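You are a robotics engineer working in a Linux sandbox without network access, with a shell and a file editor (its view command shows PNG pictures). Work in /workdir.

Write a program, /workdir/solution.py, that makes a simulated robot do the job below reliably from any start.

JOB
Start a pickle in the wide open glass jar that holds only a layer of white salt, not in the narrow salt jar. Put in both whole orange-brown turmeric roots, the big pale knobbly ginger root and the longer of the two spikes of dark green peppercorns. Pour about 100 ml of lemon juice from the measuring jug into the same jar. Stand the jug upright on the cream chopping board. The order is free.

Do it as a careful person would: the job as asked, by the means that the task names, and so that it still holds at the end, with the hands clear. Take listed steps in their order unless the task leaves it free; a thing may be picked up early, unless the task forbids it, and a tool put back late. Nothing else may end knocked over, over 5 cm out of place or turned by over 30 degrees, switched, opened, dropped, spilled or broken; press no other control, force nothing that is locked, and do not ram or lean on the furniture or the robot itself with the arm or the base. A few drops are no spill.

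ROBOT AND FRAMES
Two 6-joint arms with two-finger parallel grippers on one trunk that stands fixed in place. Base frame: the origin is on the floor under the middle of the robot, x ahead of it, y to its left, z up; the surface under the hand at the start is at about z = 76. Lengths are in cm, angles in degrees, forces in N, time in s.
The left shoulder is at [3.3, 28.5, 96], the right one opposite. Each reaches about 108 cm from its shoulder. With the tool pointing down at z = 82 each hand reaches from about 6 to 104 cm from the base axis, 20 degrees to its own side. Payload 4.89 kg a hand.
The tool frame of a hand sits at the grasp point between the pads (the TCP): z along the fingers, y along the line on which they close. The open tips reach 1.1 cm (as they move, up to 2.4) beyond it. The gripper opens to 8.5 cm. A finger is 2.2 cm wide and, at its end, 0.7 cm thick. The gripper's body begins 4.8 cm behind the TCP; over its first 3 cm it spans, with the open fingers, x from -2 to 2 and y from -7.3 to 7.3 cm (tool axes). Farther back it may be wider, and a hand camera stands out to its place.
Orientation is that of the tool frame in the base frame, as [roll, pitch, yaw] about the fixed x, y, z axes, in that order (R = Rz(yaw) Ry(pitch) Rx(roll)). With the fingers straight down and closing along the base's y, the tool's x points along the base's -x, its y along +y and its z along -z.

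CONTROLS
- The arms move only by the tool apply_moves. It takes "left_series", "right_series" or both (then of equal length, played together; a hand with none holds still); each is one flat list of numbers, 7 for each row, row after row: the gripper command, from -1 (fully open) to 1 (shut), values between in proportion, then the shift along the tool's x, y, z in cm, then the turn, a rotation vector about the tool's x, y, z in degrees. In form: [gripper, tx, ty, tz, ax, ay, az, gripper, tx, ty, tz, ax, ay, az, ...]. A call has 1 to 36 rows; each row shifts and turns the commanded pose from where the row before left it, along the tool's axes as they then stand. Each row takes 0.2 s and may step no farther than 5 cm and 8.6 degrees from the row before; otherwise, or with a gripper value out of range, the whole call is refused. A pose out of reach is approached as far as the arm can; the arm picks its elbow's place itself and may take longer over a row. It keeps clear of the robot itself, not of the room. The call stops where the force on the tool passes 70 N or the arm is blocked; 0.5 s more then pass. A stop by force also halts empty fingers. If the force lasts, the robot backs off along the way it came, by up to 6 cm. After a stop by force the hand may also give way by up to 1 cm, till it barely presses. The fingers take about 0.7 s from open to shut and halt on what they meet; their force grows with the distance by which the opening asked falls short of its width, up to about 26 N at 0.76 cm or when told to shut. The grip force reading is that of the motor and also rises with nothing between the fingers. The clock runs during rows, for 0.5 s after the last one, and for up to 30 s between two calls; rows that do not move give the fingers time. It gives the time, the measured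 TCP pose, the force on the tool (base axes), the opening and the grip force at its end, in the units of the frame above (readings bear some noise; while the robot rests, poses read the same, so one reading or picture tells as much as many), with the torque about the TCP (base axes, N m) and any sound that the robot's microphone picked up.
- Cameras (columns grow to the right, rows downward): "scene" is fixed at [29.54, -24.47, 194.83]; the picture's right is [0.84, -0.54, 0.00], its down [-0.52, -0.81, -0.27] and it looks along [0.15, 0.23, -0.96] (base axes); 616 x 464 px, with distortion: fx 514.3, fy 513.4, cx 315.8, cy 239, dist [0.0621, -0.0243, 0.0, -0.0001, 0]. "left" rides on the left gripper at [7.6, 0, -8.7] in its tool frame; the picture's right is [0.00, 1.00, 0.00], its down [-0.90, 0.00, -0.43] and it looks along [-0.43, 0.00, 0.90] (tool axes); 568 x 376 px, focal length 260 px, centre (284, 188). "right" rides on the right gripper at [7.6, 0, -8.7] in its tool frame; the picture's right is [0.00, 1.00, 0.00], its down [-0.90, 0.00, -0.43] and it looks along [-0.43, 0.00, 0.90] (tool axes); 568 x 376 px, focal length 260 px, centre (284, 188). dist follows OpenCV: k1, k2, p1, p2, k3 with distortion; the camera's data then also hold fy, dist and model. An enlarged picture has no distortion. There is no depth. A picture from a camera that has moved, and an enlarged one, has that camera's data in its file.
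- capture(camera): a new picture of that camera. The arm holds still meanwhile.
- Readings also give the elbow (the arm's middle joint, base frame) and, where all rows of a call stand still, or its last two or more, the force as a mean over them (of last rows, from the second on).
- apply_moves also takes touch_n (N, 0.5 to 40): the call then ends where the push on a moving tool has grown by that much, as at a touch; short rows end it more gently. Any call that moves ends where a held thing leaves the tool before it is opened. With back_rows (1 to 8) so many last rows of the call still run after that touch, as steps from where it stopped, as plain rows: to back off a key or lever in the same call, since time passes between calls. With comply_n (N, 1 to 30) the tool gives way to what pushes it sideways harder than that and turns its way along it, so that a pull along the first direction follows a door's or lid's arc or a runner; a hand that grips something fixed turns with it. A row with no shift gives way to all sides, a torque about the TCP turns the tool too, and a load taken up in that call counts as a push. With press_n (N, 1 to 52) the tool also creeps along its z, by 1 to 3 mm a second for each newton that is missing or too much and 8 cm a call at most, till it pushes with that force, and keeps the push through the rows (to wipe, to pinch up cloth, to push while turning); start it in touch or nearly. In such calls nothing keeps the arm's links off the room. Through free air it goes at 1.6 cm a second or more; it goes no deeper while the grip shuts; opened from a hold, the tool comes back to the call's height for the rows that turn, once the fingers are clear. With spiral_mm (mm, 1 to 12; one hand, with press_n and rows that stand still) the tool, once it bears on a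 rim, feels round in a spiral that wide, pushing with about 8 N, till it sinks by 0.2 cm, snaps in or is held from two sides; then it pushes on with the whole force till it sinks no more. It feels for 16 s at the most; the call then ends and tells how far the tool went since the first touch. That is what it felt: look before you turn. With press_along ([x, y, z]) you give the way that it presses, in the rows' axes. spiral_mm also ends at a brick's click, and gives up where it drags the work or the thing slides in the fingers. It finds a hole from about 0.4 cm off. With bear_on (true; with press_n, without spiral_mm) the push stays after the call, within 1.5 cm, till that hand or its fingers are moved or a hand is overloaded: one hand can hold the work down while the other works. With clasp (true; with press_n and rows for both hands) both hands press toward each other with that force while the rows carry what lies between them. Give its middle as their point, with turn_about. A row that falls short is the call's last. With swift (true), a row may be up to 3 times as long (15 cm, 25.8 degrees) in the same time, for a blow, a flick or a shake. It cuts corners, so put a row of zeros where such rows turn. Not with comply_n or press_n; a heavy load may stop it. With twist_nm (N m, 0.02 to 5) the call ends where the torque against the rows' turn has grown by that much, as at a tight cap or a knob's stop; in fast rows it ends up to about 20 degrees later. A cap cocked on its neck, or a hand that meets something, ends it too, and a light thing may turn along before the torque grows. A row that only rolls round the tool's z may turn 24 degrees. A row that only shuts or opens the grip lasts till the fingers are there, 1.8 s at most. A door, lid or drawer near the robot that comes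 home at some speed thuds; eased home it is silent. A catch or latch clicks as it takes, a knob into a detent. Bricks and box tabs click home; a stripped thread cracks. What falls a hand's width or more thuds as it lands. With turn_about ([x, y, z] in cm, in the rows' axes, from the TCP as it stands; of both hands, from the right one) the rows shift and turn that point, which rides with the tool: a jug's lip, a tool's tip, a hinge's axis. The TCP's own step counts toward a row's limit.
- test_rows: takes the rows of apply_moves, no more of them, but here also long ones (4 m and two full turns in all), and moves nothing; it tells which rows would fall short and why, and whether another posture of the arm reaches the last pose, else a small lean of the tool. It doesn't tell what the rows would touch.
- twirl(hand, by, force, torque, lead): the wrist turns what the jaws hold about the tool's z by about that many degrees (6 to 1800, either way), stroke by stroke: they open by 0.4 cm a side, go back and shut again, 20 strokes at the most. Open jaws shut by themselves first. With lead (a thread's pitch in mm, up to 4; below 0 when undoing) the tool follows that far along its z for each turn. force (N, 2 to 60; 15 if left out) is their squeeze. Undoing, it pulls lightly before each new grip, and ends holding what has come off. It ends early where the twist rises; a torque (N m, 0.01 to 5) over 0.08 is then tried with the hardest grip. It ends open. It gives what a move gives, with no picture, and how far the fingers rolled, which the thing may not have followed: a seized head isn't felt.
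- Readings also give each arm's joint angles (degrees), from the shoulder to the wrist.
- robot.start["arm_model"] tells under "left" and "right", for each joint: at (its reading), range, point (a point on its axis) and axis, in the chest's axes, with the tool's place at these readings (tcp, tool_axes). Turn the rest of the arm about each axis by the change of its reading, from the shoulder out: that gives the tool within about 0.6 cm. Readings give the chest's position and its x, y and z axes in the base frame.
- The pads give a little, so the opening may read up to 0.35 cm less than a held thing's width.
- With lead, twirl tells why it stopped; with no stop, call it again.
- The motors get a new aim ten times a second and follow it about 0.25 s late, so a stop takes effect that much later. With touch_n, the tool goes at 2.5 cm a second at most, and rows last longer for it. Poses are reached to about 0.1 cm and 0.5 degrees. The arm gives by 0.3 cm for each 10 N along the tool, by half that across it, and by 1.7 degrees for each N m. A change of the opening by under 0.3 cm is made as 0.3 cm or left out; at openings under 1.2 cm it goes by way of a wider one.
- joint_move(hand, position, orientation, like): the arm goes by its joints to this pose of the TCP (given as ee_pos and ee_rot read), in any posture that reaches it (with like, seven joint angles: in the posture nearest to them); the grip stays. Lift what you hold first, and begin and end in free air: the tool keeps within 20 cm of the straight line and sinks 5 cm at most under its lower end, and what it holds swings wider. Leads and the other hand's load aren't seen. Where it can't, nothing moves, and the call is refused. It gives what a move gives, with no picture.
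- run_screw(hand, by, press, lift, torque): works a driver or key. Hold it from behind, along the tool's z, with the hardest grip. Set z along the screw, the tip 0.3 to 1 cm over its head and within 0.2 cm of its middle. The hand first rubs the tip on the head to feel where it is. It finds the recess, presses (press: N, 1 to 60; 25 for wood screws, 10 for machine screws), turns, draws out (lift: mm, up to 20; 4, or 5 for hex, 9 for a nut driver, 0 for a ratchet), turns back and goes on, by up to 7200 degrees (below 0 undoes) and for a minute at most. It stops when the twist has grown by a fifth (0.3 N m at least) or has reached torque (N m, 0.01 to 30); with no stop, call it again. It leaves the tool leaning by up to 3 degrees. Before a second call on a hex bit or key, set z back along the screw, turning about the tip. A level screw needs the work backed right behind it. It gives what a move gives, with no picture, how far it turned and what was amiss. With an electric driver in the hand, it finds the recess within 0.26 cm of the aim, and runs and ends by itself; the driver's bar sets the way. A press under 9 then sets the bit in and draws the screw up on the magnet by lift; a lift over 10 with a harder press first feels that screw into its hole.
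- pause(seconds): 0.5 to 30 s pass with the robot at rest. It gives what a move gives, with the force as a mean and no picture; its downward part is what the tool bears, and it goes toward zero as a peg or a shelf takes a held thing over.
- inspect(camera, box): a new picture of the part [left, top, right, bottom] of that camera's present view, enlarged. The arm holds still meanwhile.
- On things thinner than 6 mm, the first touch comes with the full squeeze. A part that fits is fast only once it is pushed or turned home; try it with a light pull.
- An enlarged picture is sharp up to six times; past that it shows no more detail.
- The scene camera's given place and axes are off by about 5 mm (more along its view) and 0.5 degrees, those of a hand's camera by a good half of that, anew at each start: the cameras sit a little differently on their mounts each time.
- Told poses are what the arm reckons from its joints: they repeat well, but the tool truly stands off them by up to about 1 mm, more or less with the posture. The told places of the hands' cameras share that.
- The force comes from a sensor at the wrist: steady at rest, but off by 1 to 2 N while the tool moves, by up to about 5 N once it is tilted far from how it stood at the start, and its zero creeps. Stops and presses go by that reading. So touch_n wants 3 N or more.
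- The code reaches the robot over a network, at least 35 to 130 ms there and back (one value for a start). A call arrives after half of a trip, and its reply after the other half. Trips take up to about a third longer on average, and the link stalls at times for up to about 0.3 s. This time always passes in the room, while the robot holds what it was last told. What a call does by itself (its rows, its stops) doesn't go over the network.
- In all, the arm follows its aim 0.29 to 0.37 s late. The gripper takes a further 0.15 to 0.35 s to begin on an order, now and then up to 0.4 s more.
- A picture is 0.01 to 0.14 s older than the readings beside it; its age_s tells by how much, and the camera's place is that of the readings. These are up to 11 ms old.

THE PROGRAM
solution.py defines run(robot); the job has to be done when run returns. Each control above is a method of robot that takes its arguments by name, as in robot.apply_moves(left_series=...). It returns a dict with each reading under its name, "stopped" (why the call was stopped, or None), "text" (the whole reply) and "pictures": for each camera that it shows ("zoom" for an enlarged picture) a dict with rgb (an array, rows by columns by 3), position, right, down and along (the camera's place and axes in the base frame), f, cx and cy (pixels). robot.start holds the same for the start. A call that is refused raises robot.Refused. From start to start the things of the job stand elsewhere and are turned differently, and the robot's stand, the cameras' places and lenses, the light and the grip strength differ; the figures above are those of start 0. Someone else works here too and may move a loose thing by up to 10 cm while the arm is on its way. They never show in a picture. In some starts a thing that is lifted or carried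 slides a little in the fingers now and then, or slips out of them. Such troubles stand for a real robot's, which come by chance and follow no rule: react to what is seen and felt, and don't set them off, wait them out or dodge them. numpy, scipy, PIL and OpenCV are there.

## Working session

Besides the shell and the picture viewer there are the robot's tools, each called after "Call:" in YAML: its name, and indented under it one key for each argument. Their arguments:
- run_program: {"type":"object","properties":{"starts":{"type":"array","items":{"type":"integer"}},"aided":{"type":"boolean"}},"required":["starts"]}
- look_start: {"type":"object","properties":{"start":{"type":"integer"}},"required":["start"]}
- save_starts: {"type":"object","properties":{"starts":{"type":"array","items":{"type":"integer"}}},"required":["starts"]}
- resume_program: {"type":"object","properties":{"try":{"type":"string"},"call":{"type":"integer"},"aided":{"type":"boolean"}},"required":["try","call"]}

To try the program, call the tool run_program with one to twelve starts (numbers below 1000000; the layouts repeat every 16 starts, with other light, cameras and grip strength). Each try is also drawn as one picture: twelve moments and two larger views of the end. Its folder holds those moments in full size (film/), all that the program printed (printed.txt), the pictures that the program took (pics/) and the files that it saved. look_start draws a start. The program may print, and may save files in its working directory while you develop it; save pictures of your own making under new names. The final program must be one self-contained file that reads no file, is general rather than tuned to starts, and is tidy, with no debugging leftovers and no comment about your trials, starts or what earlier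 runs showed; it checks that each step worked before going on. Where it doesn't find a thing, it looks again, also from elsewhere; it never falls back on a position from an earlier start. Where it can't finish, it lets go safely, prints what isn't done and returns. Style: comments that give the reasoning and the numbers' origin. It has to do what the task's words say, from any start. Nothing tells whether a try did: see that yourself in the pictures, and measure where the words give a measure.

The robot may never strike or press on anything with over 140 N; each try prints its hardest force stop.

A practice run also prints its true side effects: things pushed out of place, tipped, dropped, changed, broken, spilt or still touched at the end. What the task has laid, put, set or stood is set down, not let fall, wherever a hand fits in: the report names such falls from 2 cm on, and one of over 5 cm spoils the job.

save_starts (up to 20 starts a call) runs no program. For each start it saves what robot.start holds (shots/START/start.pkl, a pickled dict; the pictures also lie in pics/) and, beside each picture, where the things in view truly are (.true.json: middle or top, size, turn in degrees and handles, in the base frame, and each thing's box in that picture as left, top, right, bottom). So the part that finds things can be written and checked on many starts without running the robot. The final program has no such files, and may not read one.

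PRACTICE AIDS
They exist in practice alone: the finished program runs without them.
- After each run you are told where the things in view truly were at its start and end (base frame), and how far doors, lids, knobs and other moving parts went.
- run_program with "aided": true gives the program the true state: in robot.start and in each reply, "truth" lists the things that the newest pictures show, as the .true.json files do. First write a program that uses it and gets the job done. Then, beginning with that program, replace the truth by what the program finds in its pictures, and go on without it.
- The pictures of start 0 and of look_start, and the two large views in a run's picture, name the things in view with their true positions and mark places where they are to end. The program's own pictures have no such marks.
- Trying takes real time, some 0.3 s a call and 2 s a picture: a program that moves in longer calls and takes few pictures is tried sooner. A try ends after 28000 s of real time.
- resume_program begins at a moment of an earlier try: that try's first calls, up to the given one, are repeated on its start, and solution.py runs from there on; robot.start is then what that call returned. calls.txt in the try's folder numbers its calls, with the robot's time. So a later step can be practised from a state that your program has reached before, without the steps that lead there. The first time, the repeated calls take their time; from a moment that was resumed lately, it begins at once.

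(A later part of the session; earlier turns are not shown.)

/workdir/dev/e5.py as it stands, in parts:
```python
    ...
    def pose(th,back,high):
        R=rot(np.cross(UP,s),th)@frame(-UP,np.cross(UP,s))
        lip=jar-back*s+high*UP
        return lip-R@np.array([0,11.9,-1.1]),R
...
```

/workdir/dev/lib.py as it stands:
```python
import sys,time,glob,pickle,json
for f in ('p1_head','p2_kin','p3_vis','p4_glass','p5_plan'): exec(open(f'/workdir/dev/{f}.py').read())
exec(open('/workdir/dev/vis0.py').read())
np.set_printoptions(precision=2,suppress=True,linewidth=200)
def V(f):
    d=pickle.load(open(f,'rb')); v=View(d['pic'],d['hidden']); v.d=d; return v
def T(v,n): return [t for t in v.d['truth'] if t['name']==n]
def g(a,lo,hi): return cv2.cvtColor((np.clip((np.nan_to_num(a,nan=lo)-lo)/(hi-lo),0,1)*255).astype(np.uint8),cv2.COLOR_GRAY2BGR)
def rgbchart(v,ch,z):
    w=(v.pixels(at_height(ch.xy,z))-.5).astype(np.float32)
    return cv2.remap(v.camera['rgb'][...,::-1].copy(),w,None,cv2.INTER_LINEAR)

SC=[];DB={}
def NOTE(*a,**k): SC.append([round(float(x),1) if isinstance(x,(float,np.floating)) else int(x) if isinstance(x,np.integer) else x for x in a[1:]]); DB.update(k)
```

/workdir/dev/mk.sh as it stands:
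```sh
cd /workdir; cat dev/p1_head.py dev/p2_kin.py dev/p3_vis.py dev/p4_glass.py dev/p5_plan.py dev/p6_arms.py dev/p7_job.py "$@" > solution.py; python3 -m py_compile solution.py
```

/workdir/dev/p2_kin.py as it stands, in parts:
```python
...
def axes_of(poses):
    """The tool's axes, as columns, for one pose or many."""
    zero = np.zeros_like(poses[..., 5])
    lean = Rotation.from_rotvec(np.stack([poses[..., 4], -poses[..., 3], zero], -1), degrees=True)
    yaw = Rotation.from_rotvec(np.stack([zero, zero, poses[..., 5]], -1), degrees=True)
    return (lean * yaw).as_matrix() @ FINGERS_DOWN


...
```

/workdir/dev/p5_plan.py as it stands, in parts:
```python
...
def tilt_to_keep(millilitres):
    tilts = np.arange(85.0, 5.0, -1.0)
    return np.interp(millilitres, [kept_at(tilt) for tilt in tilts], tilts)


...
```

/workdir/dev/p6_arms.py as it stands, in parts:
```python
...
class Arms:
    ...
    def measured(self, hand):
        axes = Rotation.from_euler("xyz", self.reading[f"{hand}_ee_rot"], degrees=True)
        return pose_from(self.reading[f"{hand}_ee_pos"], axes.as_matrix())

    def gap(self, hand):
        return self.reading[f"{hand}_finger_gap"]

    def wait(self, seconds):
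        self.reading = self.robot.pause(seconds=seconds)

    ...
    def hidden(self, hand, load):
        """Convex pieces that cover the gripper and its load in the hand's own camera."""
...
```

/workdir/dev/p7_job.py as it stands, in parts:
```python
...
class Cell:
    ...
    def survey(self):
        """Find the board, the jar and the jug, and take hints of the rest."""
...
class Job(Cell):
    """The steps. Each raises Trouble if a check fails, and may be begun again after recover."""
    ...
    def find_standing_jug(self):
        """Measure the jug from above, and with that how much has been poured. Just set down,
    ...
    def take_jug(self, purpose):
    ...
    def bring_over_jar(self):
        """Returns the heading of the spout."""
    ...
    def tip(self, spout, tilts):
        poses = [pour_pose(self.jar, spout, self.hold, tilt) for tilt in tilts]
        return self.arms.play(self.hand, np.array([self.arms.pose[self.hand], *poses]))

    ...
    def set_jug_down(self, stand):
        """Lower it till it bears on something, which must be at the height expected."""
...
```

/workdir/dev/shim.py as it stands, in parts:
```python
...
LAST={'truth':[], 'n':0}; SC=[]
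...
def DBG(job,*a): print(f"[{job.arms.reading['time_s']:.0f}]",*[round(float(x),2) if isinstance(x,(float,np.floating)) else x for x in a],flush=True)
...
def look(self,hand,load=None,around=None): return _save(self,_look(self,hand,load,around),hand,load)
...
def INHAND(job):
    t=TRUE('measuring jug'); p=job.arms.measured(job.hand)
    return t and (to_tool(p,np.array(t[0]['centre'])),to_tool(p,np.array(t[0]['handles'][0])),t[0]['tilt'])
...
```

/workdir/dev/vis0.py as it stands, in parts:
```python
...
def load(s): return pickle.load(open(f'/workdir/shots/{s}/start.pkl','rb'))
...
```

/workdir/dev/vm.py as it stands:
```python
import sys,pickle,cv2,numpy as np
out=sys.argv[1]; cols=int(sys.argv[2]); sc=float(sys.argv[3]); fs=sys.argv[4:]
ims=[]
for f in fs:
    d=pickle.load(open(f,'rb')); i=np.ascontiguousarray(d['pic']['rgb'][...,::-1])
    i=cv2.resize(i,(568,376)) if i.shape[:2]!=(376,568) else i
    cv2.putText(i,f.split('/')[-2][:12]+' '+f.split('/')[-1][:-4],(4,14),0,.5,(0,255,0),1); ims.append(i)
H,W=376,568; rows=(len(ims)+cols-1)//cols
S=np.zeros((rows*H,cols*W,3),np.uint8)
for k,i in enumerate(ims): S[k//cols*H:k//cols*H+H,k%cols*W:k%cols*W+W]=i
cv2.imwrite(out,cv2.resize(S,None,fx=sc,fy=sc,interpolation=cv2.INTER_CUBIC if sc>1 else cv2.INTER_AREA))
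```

```bash
cd /workdir/dev && python3 pourdata.py | cut -c1-230; ls ../runs/015_start17; cut -c1-200 ../runs/015_start17/log.txt | head -90
```

```text
014_start10 1 right 90.0 279.91 60.42 102.46 -0.16 -0.21 [1.0, 1.0, 1.0] 3.96 3.96 [-0.08, -4.78, 3.69] [-0.26, 1.43, 2.79]
014_start11 1 left 90.0 262.69 61.93 123.73 1.82 1.38 [1.0, 1.0, 1.0] 3.96 3.92 [-0.24, -4.71, 3.93] [-0.84, 1.52, 2.92]
014_start12 1 left -90.0 257.25 62.43 106.21 0.2 -0.06 [1.0, 1.0, 0.0] 4.01 3.96 [-0.09, 4.71, 3.65] [-0.35, -1.53, 2.66]
/014_start5 1 left -90.0 248.76 63.21 120.15 1.54 0.26 [0.0, 0.0, 0.0] 3.97 3.97 [0.01, 4.76, 3.88] [0.12, -1.49, 2.86]
/014_start7 1 left -90.0 298.05 58.87 113.32 0.77 0.34 [0.0, 0.0, 0.0] 3.95 3.95 [0.06, 4.72, 3.76] [-0.07, -1.5, 2.83]
/014_start8 1 left 90.0 335.47 55.8 108.91 0.36 -0.17 [0.0, 0.0, 0.0] 3.96 3.96 [0.01, -4.76, 3.84] [-0.02, 1.54, 2.88]
/014_start9 1 left -90.0 320.93 56.98 108.16 0.31 -0.57 [1.0, 1.0, 1.0] 3.95 3.95 [-0.06, 4.71, 3.66] [-0.08, -1.53, 2.78]
015_start13 1 left 90.0 317.04 56.43 88.1 -0.46 -0.99 [1.0, 2.0, 2.0] 3.96 3.96 [-0.02, -4.8, 3.77] [-0.13, 1.46, 3.0]
015_start14 1 left 90.0 293.11 58.41 97.7 0.32 -1.17 [1.0, 1.0, 1.0] 3.96 3.96 [-0.03, -4.74, 3.65] [-0.1, 1.42, 2.77]
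015_start16 1 left 90.0 337.03 54.81 103.91 0.82 -0.04 [0.0, 1.0, 1.0] 3.96 3.96 [0.08, -4.76, 4.23] [0.09, 1.46, 3.22]
015_start17 1 left -90.0 247.04 62.48 81.96 -1.13 -2.0 [2.0, 2.0, 2.0] 3.95 3.95 [0.03, 4.86, 3.59] [0.33, -1.46, 2.81]
015_start18 1 left 90.0 292.49 58.47 83.54 -0.87 -1.23 [2.0, 1.0, 2.0] 4.0 3.97 [-0.07, -4.75, 3.51] [-0.04, 1.52, 2.71]
015_start19 1 left 90.0 252.41 61.98 84.6 -0.87 -1.57 [2.0, 2.0, 2.0] 3.99 3.99 [-0.04, -4.77, 3.72] [-0.15, 1.49, 2.98]
015_start20 1 left -90.0 278.39 59.67 80.95 -1.11 -1.44 [2.0, 1.0, 1.0] 3.97 3.97 [-0.04, 4.78, 4.0] [0.04, -1.51, 3.19]
015_start22 1 left 90.0 243.77 62.78 89.6 -0.44 -1.27 [2.0, 2.0, 1.0] 4.0 3.96 [0.16, -4.72, 3.58] [0.26, 1.6, 2.73]
015_start28 1 left -90.0 309.28 57.06 88.52 -0.43 -0.71 [1.0, 1.0, 1.0] 3.97 3.97 [-0.01, 4.79, 3.94] [-0.11, -1.45, 3.1]
015_start31 1 left 90.0 278.76 59.64 119.59 2.24 1.59 [1.0, 2.0, 2.0] 3.97 3.97 [-0.09, -4.53, 4.57] [-0.62, 1.62, 3.55]
015_start33 1 left -90.0 277.17 59.78 94.59 0.04 0.45 [1.0, 1.0, 1.0] 3.96 3.96 [-0.13, 4.77, 3.8] [-0.32, -1.5, 2.77]
015_start36 1 left -90.0 311.47 56.88 103.97 0.84 0.49 [2.0, 2.0, 1.0] 3.99 3.96 [0.02, 4.74, 3.73] [-0.18, -1.43, 2.68]
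015_start13 2 left 90.0 228.94 57.4 44.52 2.26 0.54 [1.0, 1.0, 1.0] 3.96 3.96 [0.04, -4.65, 4.02] [-0.03, 1.53, 2.99]
015_start17 2 left -90.0 165.08 64.12 43.23 1.3 -0.84 [1.0, 0.0, 0.0] 3.95 3.95 [-0.02, 4.77, 3.53] [0.11, -1.44, 2.59]
015_start18 2 left 90.0 208.95 59.84 52.0 2.24 0.91 [1.0, 1.0, 1.0] 3.97 3.97 [-0.04, -4.72, 4.06] [-0.2, 1.58, 3.03]
015_start19 2 left 90.0 166.88 63.28 22.97 0.01 -0.68 [1.0, 1.0, 2.0] 3.95 3.95 [-0.13, -4.73, 3.67] [-0.5, 1.53, 2.77]
015_start20 2 left -90.0 197.44 61.3 35.84 0.37 -1.05 [1.0, 1.0, 1.0] 3.97 3.97 [0.08, 4.74, 3.61] [0.18, -1.51, 2.76]
015_start22 2 left 90.0 154.17 63.74 24.42 0.9 -0.82 [0.0, 1.0, 1.0] 3.96 3.96 [0.05, -4.65, 3.5] [0.08, 1.57, 2.69]
015_start28 2 left 90.0 220.76 58.0 33.52 1.42 -0.12 [0.0, 0.0, 0.0] 4.0 4.0 [0.06, -4.81, 3.53] [0.08, 1.45, 2.63]
calls.txt
film
film.png
log.txt
pics
printed.txt
solution.py
v001_survey-attempt.pkl
v002_sight-sight.pkl
v003_sight-sight.pkl
v004_sight-sight.pkl
v005_sight-sight.pkl
v006_sight-sight.pkl
v007_sight-sight.pkl
v008_sight-sight.pkl
v009_sight-sight.pkl
v010_sight-sight.pkl
v011_sight-sight.pkl
v012_survey-attempt.pkl
v013_sight-sight.pkl
v014_sight-sight.pkl
v015_sight-sight.pkl
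v016_sight-sight.pkl
v017_survey-attempt.pkl
v018_sight-sight.pkl
v019_sight-sight.pkl
v020_sight-sight.pkl
v021_sight-sight.pkl
v022_survey-attempt.pkl
v023_sight-sight.pkl
v024_sight-sight.pkl
v025_sight-sight.pkl
v026_sight-sight.pkl
v027_survey-attempt.pkl
v028_sight-sight.pkl
v029_sight-sight.pkl
v030_sight-sight.pkl
v031_sight-sight.pkl
v032_survey-attempt.pkl
v033_sight-sight.pkl
v034_sight-sight.pkl
v035_sight-sight.pkl
v036_sight-sight.pkl
v037_survey-attempt.pkl
v038_sight-sight.pkl
v039_sight-sight.pkl
v040_sight-sight.pkl
v041_sight-sight.pkl
v042_sight-sight.pkl
v043_sight-sight.pkl
v044_sight-sight.pkl
v045_sight-sight.pkl
v046_sight-sight.pkl
v047_sight-sight.pkl
v048_sight-sight.pkl
v049_sight-sight.pkl
v050_take_jug-pour.pkl
v051_sight-sight.pkl
v052_sight-sight.pkl
v053_sight-sight.pkl
v054_take_jug-pour.pkl
v055_sight-sight.pkl
v056_sight-sight.pkl
v057_sight-sight.pkl
v058_sight-sight.pkl
v059_sight-sight.pkl
v060_jug_is_on_board-stand_jug.pkl
v061_take_jug-stand_jug.pkl
v062_sight-sight.pkl
v063_sight-sight.pkl
v064_sight-sight.pkl
v065_jug_is_on_board-stand_jug.pkl
v066_sight-sight.pkl
v067_sight-sight.pkl
v068_sight-sight.pkl
v069_sight-sight.pkl
v070_sight-sight.pkl
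v071_leads-search.pkl
v072_leads-search.pkl
v073_sight-sight.pkl
v074_sight-sight.pkl
v075_sight-sight.pkl
v076_sight-sight.pkl
[22] align left [ 0.03 -0.14 -0.2 ] [array([71.44,  7.28,  5.04]), array([71.53,  7.01,  5.07])]
[39] align right [-0.55  0.11  0.11] [array([71.06,  7.1 ,  5.12]), array([72.1 ,  7.33,  5.14])]
[42] survey [71.54  7.22] [47.29 -3.37 76.  ] 241.25 Board(centre=array([ 91.  , -22.75]), yaw=-1) {'jar': [array([ 12.55, -50.66]), array([92.59, -5.19]), array([ 94.42, -50.95]), array([ 27.21, -18.
[61] pick turmeric right [ 66.96 -42.55  78.5    0.    -0.   -30.  ] 1.39
[70] gripped 1.48
[73] lifted 1.48
[78] lower -1.19 15 [-1.2  -0.2  -1.05] -120
[85] low 1.48 0.0
  ** MOVED 86.1 turmeric root 12.7 [ 64.9 -14.7  76.9] [[36.01, 62.08, 117.96], [72.4, 8.34, 90.17]]
   86.1 ['heard: thud']
[92] new area 0.0
Trouble: the turmeric does not show in the jar.
[107] survey [71.5   7.14] [47.21 -3.39 76.  ] 246.61 Board(centre=array([ 91.  , -22.75]), yaw=-1) {'jar': [array([ 12.36, -15.13]), array([71.46,  6.8 ]), array([ 12.57, -50.69]), array([92.6 , -5.2
[113] pick turmeric left [ 64.48 -15.18  78.44   0.    -0.   -10.  ] 2.89
  !! play 120.3 take stopped in row 17 (left hand): the force on the tool changed by as much as was asked; the commanded pose now l [ 0.03  0.18  2.01 -0.12 -0.08  0.2 ] [0.1, -0.1, 1.6] []
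Trouble: the fingers met something above the turmeric.
[138] survey [71.47  7.15] [47.25 -3.4  76.  ] 247.55 Board(centre=array([ 91.  , -22.75]), yaw=-1) {'jar': [array([ 12.37, -15.68]), array([71.27,  6.98]), array([92.59, -5.22]), array([ 94.39, -50.9
[145] pick turmeric left [ 64.47 -15.21  78.43   0.    -0.   -10.  ] 3.02
  !! play 151.5 take stopped in row 17 (left hand): the force on the tool changed by as much as was asked; the commanded pose now l [ 0.12 -0.08  2.14  0.3  -0.05  0.  ] [0.1, -0.4, 1.0] []
Trouble: the fingers met something above the turmeric.
[170] survey [71.48  7.16] [47.25 -3.4  76.  ] 247.75 Board(centre=array([ 91.  , -22.75]), yaw=-1) {'jar': [array([ 12.36, -15.3 ]), array([71.34,  6.86]), array([ 12.55, -50.66]), array([92.62, -5.2
[176] pick turmeric left [ 64.54 -15.24  78.43   0.    -0.   -10.  ] 3.02
  !! play 182.6 take stopped in row 17 (left hand): the force on the tool changed by as much as was asked; the commanded pose now l [ 0.04 -0.11  2.11 -0.31 -0.04 -0.4 ] [-1.0, 0.5, 2.4] []
Trouble: the fingers met something above the turmeric.
[201] survey [71.48  7.16] [47.21 -3.39 76.  ] 249.14 Board(centre=array([ 91.  , -22.75]), yaw=-1) {'jar': [array([ 12.36, -15.35]), array([71.2 ,  7.03]), array([ 12.55, -50.66]), array([92.59, -5.1
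[207] pick turmeric left [ 64.37 -15.29  78.43   0.    -0.   -20.  ] 3.06
  !! play 213.4 take stopped in row 17 (left hand): the force on the tool changed by as much as was asked; the commanded pose now l [ 0.09 -0.11  2.11  0.25 -0.19  0.5 ] [-0.1, 0.4, 1.6] []
Trouble: the fingers met something above the turmeric.
[232] survey [71.47  7.15] [47.25 -3.4  76.  ] 248.43 Board(centre=array([ 91.  , -22.75]), yaw=-1) {'jar': [array([ 12.38, -16.03]), array([71.37,  6.8 ]), array([ 12.54, -50.59]), array([92.6, -5.2]
[238] pick turmeric left [ 64.48 -15.18  78.43   0.    -0.   -10.  ] 3.02
  !! play 244.8 take stopped in row 17 (left hand): the force on the tool changed by as much as was asked; the commanded pose now l [ 0.16 -0.06  2.1   0.    0.   -0.3 ] [-0.6, 0.1, 1.9] []
Trouble: the fingers met something above the turmeric.
[263] survey [71.46  7.17] [47.22 -3.38 76.  ] 248.58 Board(centre=array([ 91.  , -22.75]), yaw=-1) {'jar': [array([ 12.37, -15.35]), array([71.18,  7.06]), array([ 12.55, -50.66]), array([92.61, -5.2
[275] pick spike right [ 91.89 -23.53  79.3    0.    -0.   -10.  ] 0.99
[284] gripped 1.1
[287] lifted 1.1
[292] lower -1.41 60 [ 0.   -0.2   0.83] -105
[299] low 1.1 0.0
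   300.7 ['heard: thud']
[308] new area 3.94
[322] pick ginger left [ 64.63 -24.69  78.44  -0.     0.   110.  ] 2.95
[331] gripped 3.0
  ** MOVED 334.3 turmeric root 1.0 [ 64.6 -15.3  76.8] [[64.49, -24.83, 87.45], [36.04, -61.89, 118.06]]
[334] lifted 3.0
[338] lower -0.21 70 [-0.4  -1.    2.56] 60
[346] low 3.0 0.0
[355] new area 34.43
[359]   jug [47.21 -3.39 76.  ] -15.86 247.98
[361]   jug [47.21 -3.39 76.  ] -15.92 246.09
[361] jug 247.04 0.0
[368] approach left -90.0 (array([ 0.02, -0.  ,  0.  ]), -0.8975888474376177, 244.329156266343)
[375] clamp 3.95 (array([0.17, 4.87, 3.57]), array([ 0.36, -1.38,  2.79]), 2)
[378] clamp 3.95 (array([0.22, 4.9 , 3.56]), array([ 0.41, -1.36,  2.82]), 2)
[390] clamp 3.95 (array([0.15, 4.84, 3.59]), array([ 0.33, -1.43,  2.88]), 2)
[403] poured 50 247.04 62.48 (array([0.03, 4.86, 3.59]), array([ 0.33, -1.46,  2.81]), 42)
  !! play 419.3 set_jug_down stopped in row 22 (left hand): the force on the tool changed by as much as was asked; the commanded pose now l [-0.44 -0.22  1.14 -0.13  0.27  0.32] [-0.7, 0.0, -1.9] []
[419] set True 0.14 [-0.7, 0.0, -1.9] (array([0.16, 4.86, 3.63]), array([ 0.47, -1.42,  2.86]), 2)
[419] touch [([45.7, -3.1, 81.9], 162.0, 2)]
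[426] watch [([45.8, -3.1, 81.8], 162.0, 0)]
[429]   jug [46.78 -3.52 76.  ] -17.34 165.15
[431]   jug [46.8  -3.52 76.  ] -17.33 165.01
[431] jug 165.08 81.96
[434] approach left -90.0 (array([0.03, 0.04, 0.  ]), -0.7747000355383875, 167.3343078668946)
[442] clamp 3.95 (array([0.14, 4.82, 3.59]), array([ 0.16, -1.43,  2.68]), 1)
[445] clamp 3.95 (array([0.05, 4.77, 3.59]), array([ 0.19, -1.41,  2.61]), 0)
[456] clamp 3.95 (array([0.02, 4.8 , 3.58]), array([ 0.06, -1.47,  2.67]), 0)
[468] poured 50 165.08 64.12 (array([-0.02,  4.77,  3.53]), array([ 0.11, -1.44,  2.59]), 50)
  !! play 483.4 set_jug_down stopped in row 23 (left hand): the force on the tool changed by as much as was asked; the commanded pose now l [-0.   -0.01  0.98  0.06 -0.14 -0.27] [-0.9, -0.4, -1.5] []
[483] set True -0.02 [-0.9, -0.4, -1.5] (array([0.08, 4.84, 3.59]), array([ 0.17, -1.43,  2.59]), 0)
[483] touch [([45.7, -3.1, 81.8], 162.0, 0)]
[490] watch [([45.7, -3.1, 81.8], 162.0, 0)]
[493]   jug [46.65 -3.48 76.  ] -17.84 121.77
[495]   jug [46.66 -3.47 76.  ] -17.94 121.92
[495] jug 121.85 125.19
[497]   jug [46.66 -3.47 76.  ] -17.85 121.86
[500]   jug [46.66 -3.47 76.  ] -17.81 121.72
[500] jug 121.79 125.25
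[510] approach right 90.0 (array([ 0.04, -0.  ,  0.  ]), 1.0605787135377795, 141.3730972827139)
[518] clamp 3.95 (array([ 0.12, -4.65,  3.73]), array([0.3 , 1.56, 2.71]), 0)
[521] clamp 3.95 (array([ 0.12, -4.68,  3.79]), array([0.31, 1.53, 2.76]), 0)
[531] board (Board(centre=array([ 91., -23.]), yaw=176), array([ 91., -23.])) [ 87.5  -22.59  76.8 ] (array([ 0.16, -4.66,  3.7 ]), array([0.27, 1.58, 2.69]), 0)
  !! play 540.2 set_jug_down stopped in row 25 (right hand): the force on the tool changed by as much as was asked; the commanded pose now  [ 0.69 -0.25  1.23  0.69  0.11 -0.52] [-0.3, 0.3, -0.8] []
[540] set True 0.23 [-0.3, 0.3, -0.8] (array([ 0.1 , -4.71,  3.76]), array([0.29, 1.59, 2.73]), 0)
[540] touch [([87.2, -22.0, 82.7], 136.0, 0)]
[547] watch [([87.5, -21.6, 82.6], 137.0, 0)]
[550]   jug [ 88.32 -22.42  76.8 ] -42.46 119.93
[552]   jug [ 88.31 -22.38  76.8 ] -42.75 117.35
[552] jug 118.64 128.4
[569] pick turmeric left [  66.2   -15.47   78.5    -0.     -0.   -180.  ] 1.36
[578] gripped 1.44
```

```bash
cd /workdir/dev && cut -c1-260 ../runs/015_start17/log.txt | tail -22; cat ../runs/015_start17/printed.txt | tail -20 | cut -c1-400; R=../runs/015_start17; python3 vm.py /tmp/a.png 3 1 $R/v008* $R/v009* $R/v010* $R/v011* $R/v015* $R/v016*; python3 - <<'E'
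import pickle,glob
for n in (8,9,10,11,15,16):
    d=pickle.load(open(glob.glob(f'/workdir/runs/015_start17/v{n:03d}*')[0],'rb'))
    print(n,d['time'],d['pose'].round(1),[(t['centre'],t.get('yaw'),t.get('tilt')) for t in d['truth'] if t['name'].startswith('turm')])
E
```

```text
[531] board (Board(centre=array([ 91., -23.]), yaw=176), array([ 91., -23.])) [ 87.5  -22.59  76.8 ] (array([ 0.16, -4.66,  3.7 ]), array([0.27, 1.58, 2.69]), 0)
  !! play 540.2 set_jug_down stopped in row 25 (right hand): the force on the tool changed by as much as was asked; the commanded pose now  [ 0.69 -0.25  1.23  0.69  0.11 -0.52] [-0.3, 0.3, -0.8] []
[540] set True 0.23 [-0.3, 0.3, -0.8] (array([ 0.1 , -4.71,  3.76]), array([0.29, 1.59, 2.73]), 0)
[540] touch [([87.2, -22.0, 82.7], 136.0, 0)]
[547] watch [([87.5, -21.6, 82.6], 137.0, 0)]
[550]   jug [ 88.32 -22.42  76.8 ] -42.46 119.93
[552]   jug [ 88.31 -22.38  76.8 ] -42.75 117.35
[552] jug 118.64 128.4
[569] pick turmeric left [  66.2   -15.47   78.5    -0.     -0.   -180.  ] 1.36
[578] gripped 1.44
[581] lifted 1.44
[585] lower -1.18 15 [-1.2  -0.2  -1.05] -165
[590] low 1.44 0.0
[597] new area 5.94
[600]   no sight turmeric [71.54  7.22] v 70 []
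[618] pick turmeric left [ 54.14 -18.97  78.5    0.    -0.   -20.  ] 1.69
[627] gripped 1.44
[630] lifted 1.44
[637] lower -1.0 0 [ 1.2  -0.2  -1.17] -165
[642] low 1.44 0.0
[649] new area 9.89
Done; 128 ml of juice were poured.
  ** MOVED 86.1 turmeric root 12.7 [ 64.9 -14.7  76.9] [[36.01, 62.08, 117.96], [72.4, 8.34, 90.17]]
Trouble: the turmeric does not show in the jar.
Trouble: the fingers met something above the turmeric.
Trouble: the fingers met something above the turmeric.
Trouble: the fingers met something above the turmeric.
Trouble: the fingers met something above the turmeric.
Done; 128 ml of juice were poured. 1507 s real 39 s cpu
8 54.6 [ 6.880e+01 -4.350e+01  9.590e+01  0.000e+00  1.000e-01  1.798e+02] [([52.6, -17.7, 76.8], 98.0, 1), ([68.4, -43.5, 76.8], -102.0, 7)]
9 61.0 [ 67.  -42.6  87.4  -0.   -0.2 -30.5] [([52.6, -17.7, 76.8], 98.0, 1), ([68.4, -43.5, 76.8], -102.0, 7)]
10 78.5 [ 7.190e+01  7.100e+00  1.042e+02  2.000e-01  1.000e-01 -1.204e+02] [([52.6, -17.7, 76.8], 98.0, 1), ([71.1, 5.7, 102.5], 166.0, 7)]
11 91.8 [ 7.190e+01  7.200e+00  1.042e+02 -0.000e+00  1.000e-01 -1.205e+02] [([52.6, -17.7, 76.8], 98.0, 1), ([64.9, -14.7, 76.9], 116.0, 49)]
15 110.1 [ 64.2 -14.9  96.   -0.1   0.    0. ] [([52.6, -17.7, 76.8], 98.0, 1), ([64.9, -14.7, 76.9], 116.0, 49)]
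16 113.4 [ 64.4 -14.9  87.5  -0.1   0.    0. ] [([52.6, -17.7, 76.8], 98.0, 1), ([64.9, -14.7, 76.9], 116.0, 49)]
```

View /tmp/a.png

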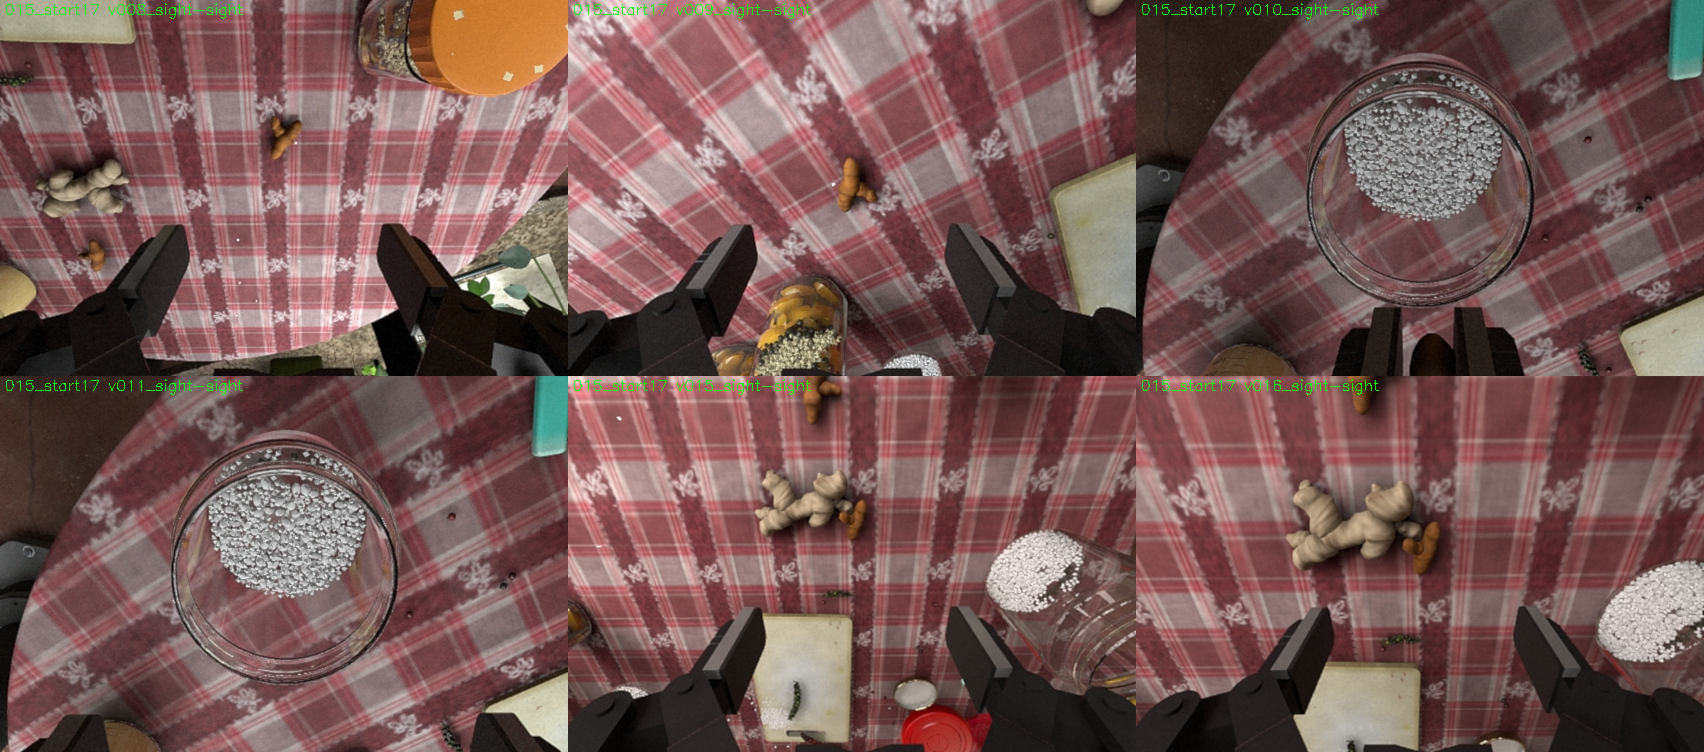

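```bash
cd /workdir/runs/015_start17; head -75 calls.txt | cut -c1-150 | tail -40; ls film pics | head -40; sed -n 1,60p /workdir/dev/e5.py
```

```text
36 78.5 s pause
37 78.6 s inspect
38 80.8 s apply_moves
39 84.6 s apply_moves
40 86.1 s apply_moves
41 87.6 s apply_moves
42 89.5 s apply_moves
43 90.7 s apply_moves
44 91.8 s pause
45 91.8 s inspect
46 92.9 s apply_moves
47 93.8 s apply_moves
48 98.2 s apply_moves
49 98.2 s capture
50 102.7 s apply_moves
51 103.7 s pause
52 103.8 s inspect
53 105.9 s apply_moves
54 107.0 s pause
55 107.0 s inspect
56 109.0 s apply_moves
57 110.1 s pause
58 110.2 s capture
59 112.3 s apply_moves
60 113.4 s pause
61 113.5 s capture
62 116.2 s apply_moves
63 120.3 s apply_moves
64 122.0 s apply_moves
65 126.9 s apply_moves
66 127.9 s apply_moves
67 128.0 s capture
68 133.1 s apply_moves
69 134.2 s pause
70 134.3 s inspect
71 137.3 s apply_moves
72 138.3 s pause
73 138.4 s inspect
74 140.4 s apply_moves
75 141.4 s pause
film:
00_0s.png
01_32s.png
02_68s.png
03_104s.png
04_128s.png
05_179s.png
06_213s.png
07_282s.png
08_350s.png
09_493s.png
10_578s.png
11_655s.png

pics:
000_left.json
000_left.png
000_right.json
000_right.png
000_scene.json
000_scene.png
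004_scene.json
004_scene.png
008_zoom.json
008_zoom.png
011_zoom.json
011_zoom.png
015_zoom.json
015_zoom.png
021_zoom.json
021_zoom.png
025_zoom.json
025_zoom.png
028_zoom.json
028_zoom.png
033_right.json
033_right.png
037_right.json
037_right.png
047_zoom.json
def run(robot):
    b=Bot(robot); N='measuring jug'
    J=truth(robot.start,N)[0]; jar=np.array(truth(robot.start,'wide jar')[0]['centre']); jar[2]=91.2
    h='left'; o='right'
    b.go(o,[([35,-45,115],DOWN)])
    e=az(J['yaw']); A=np.array(J['centre'])-1.36*e; A[2]=0; t=np.cross(UP,e)
    P=A+6.3*e+86.5*UP; R=frame(-UP,-t); w=6
    b.g[h]=G(w)
    b.go(h,[(P+15*UP,R),(P,R)],step=3); b.last=robot.pause(seconds=2); show(b,h,'at')
    b.grip(h,1); show(b,h,'shut',N)
    b.go(h,[(P+6*UP,R)],step=1)
    s=az(153); 
    def pose(th,back,high):
        R=rot(np.cross(UP,s),th)@frame(-UP,np.cross(UP,s))
        lip=jar-back*s+high*UP
        return lip-R@np.array([0,11.9,-1.1]),R
    print(ik(h,P,R),ik(h,*pose(0,9,4)),ik(h,*pose(60,2,3)))
    p0,R0=pose(0,9,4)
    b.go(h,[(P+20*UP,R),(p0+12*UP,R0),(p0,R0)],step=2,turn=4)
    tgt=jar-9*s+0*UP
    p,Q=cam_pose(tgt+33*az(-117),tgt,-UP); print(ik(o,p,Q))
    b.last=robot.joint_move(hand=o,position=list(p),orientation=eul(Q),like=q7(ik(o,p,Q)))
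    def meas(tag):
        b.last=robot.pause(seconds=2); show(b,h,tag,N); b.snap(o,'side'+tag,[134,88,434,288]); b.snap(h,'own'+tag)
    meas('0')
    b.go(h,[pose(20,7,4),pose(35,2.5,4),pose(42,2,3.3)],step=1,turn=3); meas('42')
    for th in (46,48,50,52,54,56,58):
        b.go(h,[pose(th,2,3)],turn=1); b.snap(o,f'flow{th}',[134,88,434,288]); b.snap(h,f'oflow{th}'); print(b.last['text'].count('heard'))
        for k in range(2):
            b.last=robot.pause(seconds=1); show(b,h,f'  {th}')
        meas(str(th))
    b.go(h,[pose(42,2,3.3),pose(35,2.5,4),pose(20,7,4),pose(0,9,4)],step=1,turn=3); meas('end')
    b.go(o,[(p+[-10,-20,20],Q)])
    b.go(h,[(p0+12*UP,R0),(P+20*UP,R),(P+1*UP,R)],step=2,turn=4); b.go(h,[(P,R)],step=.5); b.grip(h,G(6)); b.go(h,[(P+15*UP,R)])
```

```bash
cd /workdir; cp solution.py dev/solution_dev_backup.py; cat > solution.py <<'E'
import numpy as np
def run(robot):
    def show(r): print(r['time_s'],r['right_ee_pos'],r['right_ee_rot'],r['right_finger_gap'],[(t['centre'],t.get('yaw'),t.get('tilt')) for t in r['truth'] if t['name'].startswith('turm')],[l for l in r['text'].split('\n') if 'heard' in l])
    show(robot.start)
    g=1-2*(robot.start['right_finger_gap']+1.6)/8.5
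    show(robot.apply_moves(right_series=[g,0,0,0,0,0,0]))
    for i in range(3): show(robot.pause(seconds=0.5))
    robot.capture(camera='right')
E
```

```text
(no output)
```

Call:
resume_program:
  try: "015_start17"
  call: 39
  aided: true

```text
start 17: the program ran to its end; ended at 89 s after 5 calls; force stops 0; side effects: none; picture: runs/016_start17/film.png
truly, at the start (base frame, cm): turmeric root middle [52.6, -17.7, 76.8], turned 98.0 degrees; wide jar middle [71.6, 7.2, 83.6], turned 53.0 degrees; turmeric root middle [68.4, -43.5, 76.8], turned -102.0 degrees; ginger root middle [62.2, -20.5, 77.4], turned -76.0 degrees; green pepper spike middle [93.6, -24.3, 77.4], turned -156.0 degrees; measuring jug middle [46.2, -3.1, 81.8], turned 163.0 degrees; chopping board top [89.8, -22.8, 76.8], turned 88.0 degrees
truly, at the end (base frame, cm): turmeric root middle [52.6, -17.7, 76.8], turned 98.0 degrees; wide jar middle [71.6, 7.2, 83.6], turned 53.0 degrees; turmeric root middle [64.9, -14.7, 76.9], turned 116.0 degrees; ginger root middle [62.2, -20.5, 77.4], turned -76.0 degrees; green pepper spike middle [93.6, -24.3, 77.4], turned -156.0 degrees; measuring jug middle [46.2, -3.1, 81.8], turned 163.0 degrees; chopping board top [89.8, -22.8, 76.8], turned 88.0 degrees; peppercorn middle [82.1, 1.3, 76.3], turned 90.0 degrees; peppercorn middle [83.5, -5.6, 76.3], turned 90.0 degrees; peppercorn middle [84.4, -5.2, 76.3], turned 90.0 degrees; lighter middle [90.6, 5.1, 76.6], turned 68.0 degrees; lighter button middle [91.2, 8.1, 76.6], slid to -0.0 (shut 0.0, open 0.4); gold lid middle [92.9, -5.2, 76.5], turned 110.0 degrees; green pepper spike middle [74.5, -17.2, 76.5], turned 90.0 degrees; peppercorn middle [92.8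, -11.9, 76.3], turned 90.0 degrees; red lid middle [101.3, -1.3, 78.4], turned 98.0 degrees
truly, parts that move: lighter button slides from 0 (shut) to 4 (open) mm: -0 at the start, -0 to -0 on the way, -0 at the end
84.6 [72.42, 8.31, 90.16] [179.9, -15.1, 59.6] 1.48 [([52.6, -17.7, 76.8], 98.0, 1), ([71.8, 7.3, 88.2], 165.0, 22)] []
85.9 [72.42, 8.31, 90.16] [179.9, -15.1, 59.6] 3.12 [([52.6, -17.7, 76.8], 98.0, 1), ([64.9, -14.5, 76.9], 123.0, 64)] ['heard: thud']
87.0 [72.42, 8.31, 90.16] [179.9, -15.1, 59.6] 3.12 [([52.6, -17.7, 76.8], 98.0, 1), ([64.9, -14.7, 76.9], 116.0, 49)] []
88.0 [72.42, 8.31, 90.16] [179.9, -15.1, 59.6] 3.12 [([52.6, -17.7, 76.8], 98.0, 1), ([64.9, -14.7, 76.9], 116.0, 49)] []
89.1 [72.42, 8.31, 90.16] [179.9, -15.1, 59.6] 3.12 [([52.6, -17.7, 76.8], 98.0, 1), ([64.9, -14.7, 76.9], 116.0, 49)] []
```

```bash
cd /workdir/dev; python3 - <<'E'
import pickle,glob,cv2,numpy as np
ims=[]
for r in ('015_start31','015_start14','015_start16','015_start33'):
    for f in sorted(glob.glob(f'/workdir/runs/{r}/v*.pkl')):
        d=pickle.load(open(f,'rb'))
        if d['loaded'] and d['pic']['f']<300 and d['pose'][2]>88 and abs(np.hypot(*d['pose'][3:5])-3.5)<1.5:
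            print(f,d['pose'].round(1)); ims.append(cv2.resize(np.ascontiguousarray(d['pic']['rgb'][...,::-1]),None,fx=1.5,fy=1.5,interpolation=cv2.INTER_CUBIC)); break
cv2.imwrite('/tmp/a.png',np.vstack([np.hstack(ims[:2]),np.hstack(ims[2:4])]))
E
```

```text
/workdir/runs/015_start31/v029_sight-sight.pkl [77.7 -9.4 93.8  3.2 -1.7 60. ]
/workdir/runs/015_start14/v033_sight-sight.pkl [80.6 -3.7 94.   3.1 -1.8 59.5]
/workdir/runs/015_start16/v031_sight-sight.pkl [80.3 -4.2 94.4  1.5 -3.3 29.7]
/workdir/runs/015_start33/v034_sight-sight.pkl [ 87.4 -13.9  94.    2.4  -2.3  45.3]
```

View /tmp/a.png

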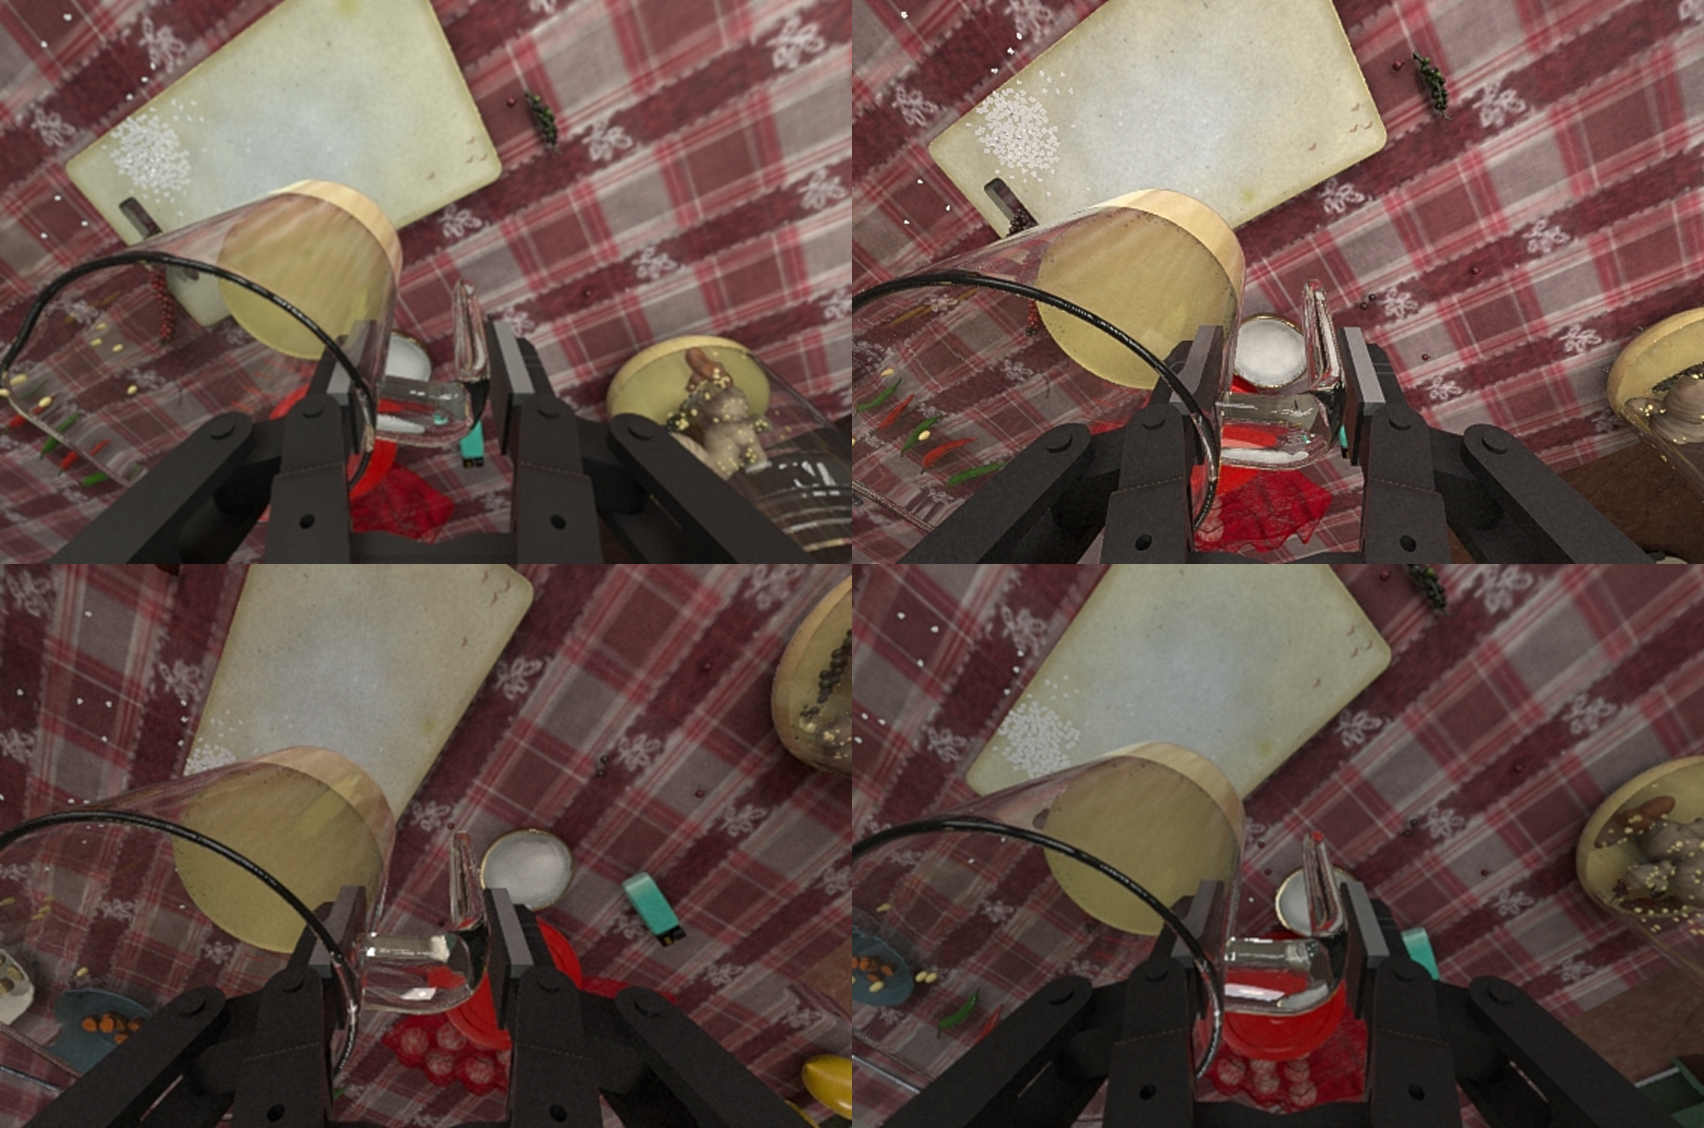

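```bash
cd /workdir; cat > dev/exp2.py <<'E'

def snap(job,tag,zoom=True):
    a=job.arms; h=job.hand
    v=a.look(h); pics=[v.camera]
    if zoom:
        p=a.robot.inspect(camera=h,box=[0,80,360,318])['pictures']['zoom']
        pics.append({**p,'position':p['position']+axes_of(a.measured(h))@a.camera_shift.get(h,np.zeros(3))})
    LAST['k']=LAST.get('k',0)+1
    pickle.dump(dict(pics=pics,hidden=a.hidden(h,None),pose=a.measured(h),cmd=a.pose[h],hand=h,hold=job.hold,truth=LAST['truth'],gap=a.gap(h),now=job.full-job.poured,reading={k:v for k,v in a.reading.items() if k.startswith(h)},shift=a.camera_shift.get(h)),open(f"s{LAST['k']:02d}_{tag}.pkl",'wb'))
def pour_exp(self,spout,amount):
    now=self.full-self.poured; last=tilt_to_keep(now-amount)+(0.5 if amount>60 else -1.0); dry=tilt_to_keep(now)-10
    self.arms.wait(1); snap(self,'up',False)
    self.tip(spout,np.linspace(0,dry,17)[1:]); self.arms.wait(2.0); snap(self,'dry')
    self.last_tilt=last
    self.tip(spout,[*np.linspace(dry,last,16),*[last]*12,*np.linspace(last,dry,8)])
    DBG(self,'poured',spout,now,last,dry,INHAND(self))
    self.arms.wait(2.0); snap(self,'after',False)
    self.tip(spout,np.linspace(dry,0,21)[1:]); self.arms.wait(1); snap(self,'upafter',False)
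def _run(robot):
    job=Job(robot); job.survey(); job.find_standing_jug()
    for amount in (100,25):
        job.take_jug(job.choose_pour); spout=job.bring_over_jar()
        DBG(job,'clamp',job.arms.gap(job.hand),INHAND(job))
        pour_exp(job,spout,amount)
        job.set_jug_down(job.taken_from); job.find_standing_jug()
    print('Done',job.poured)
E
sh dev/mk.sh dev/shim.py dev/exp2.py
```

```text
(no output)
```

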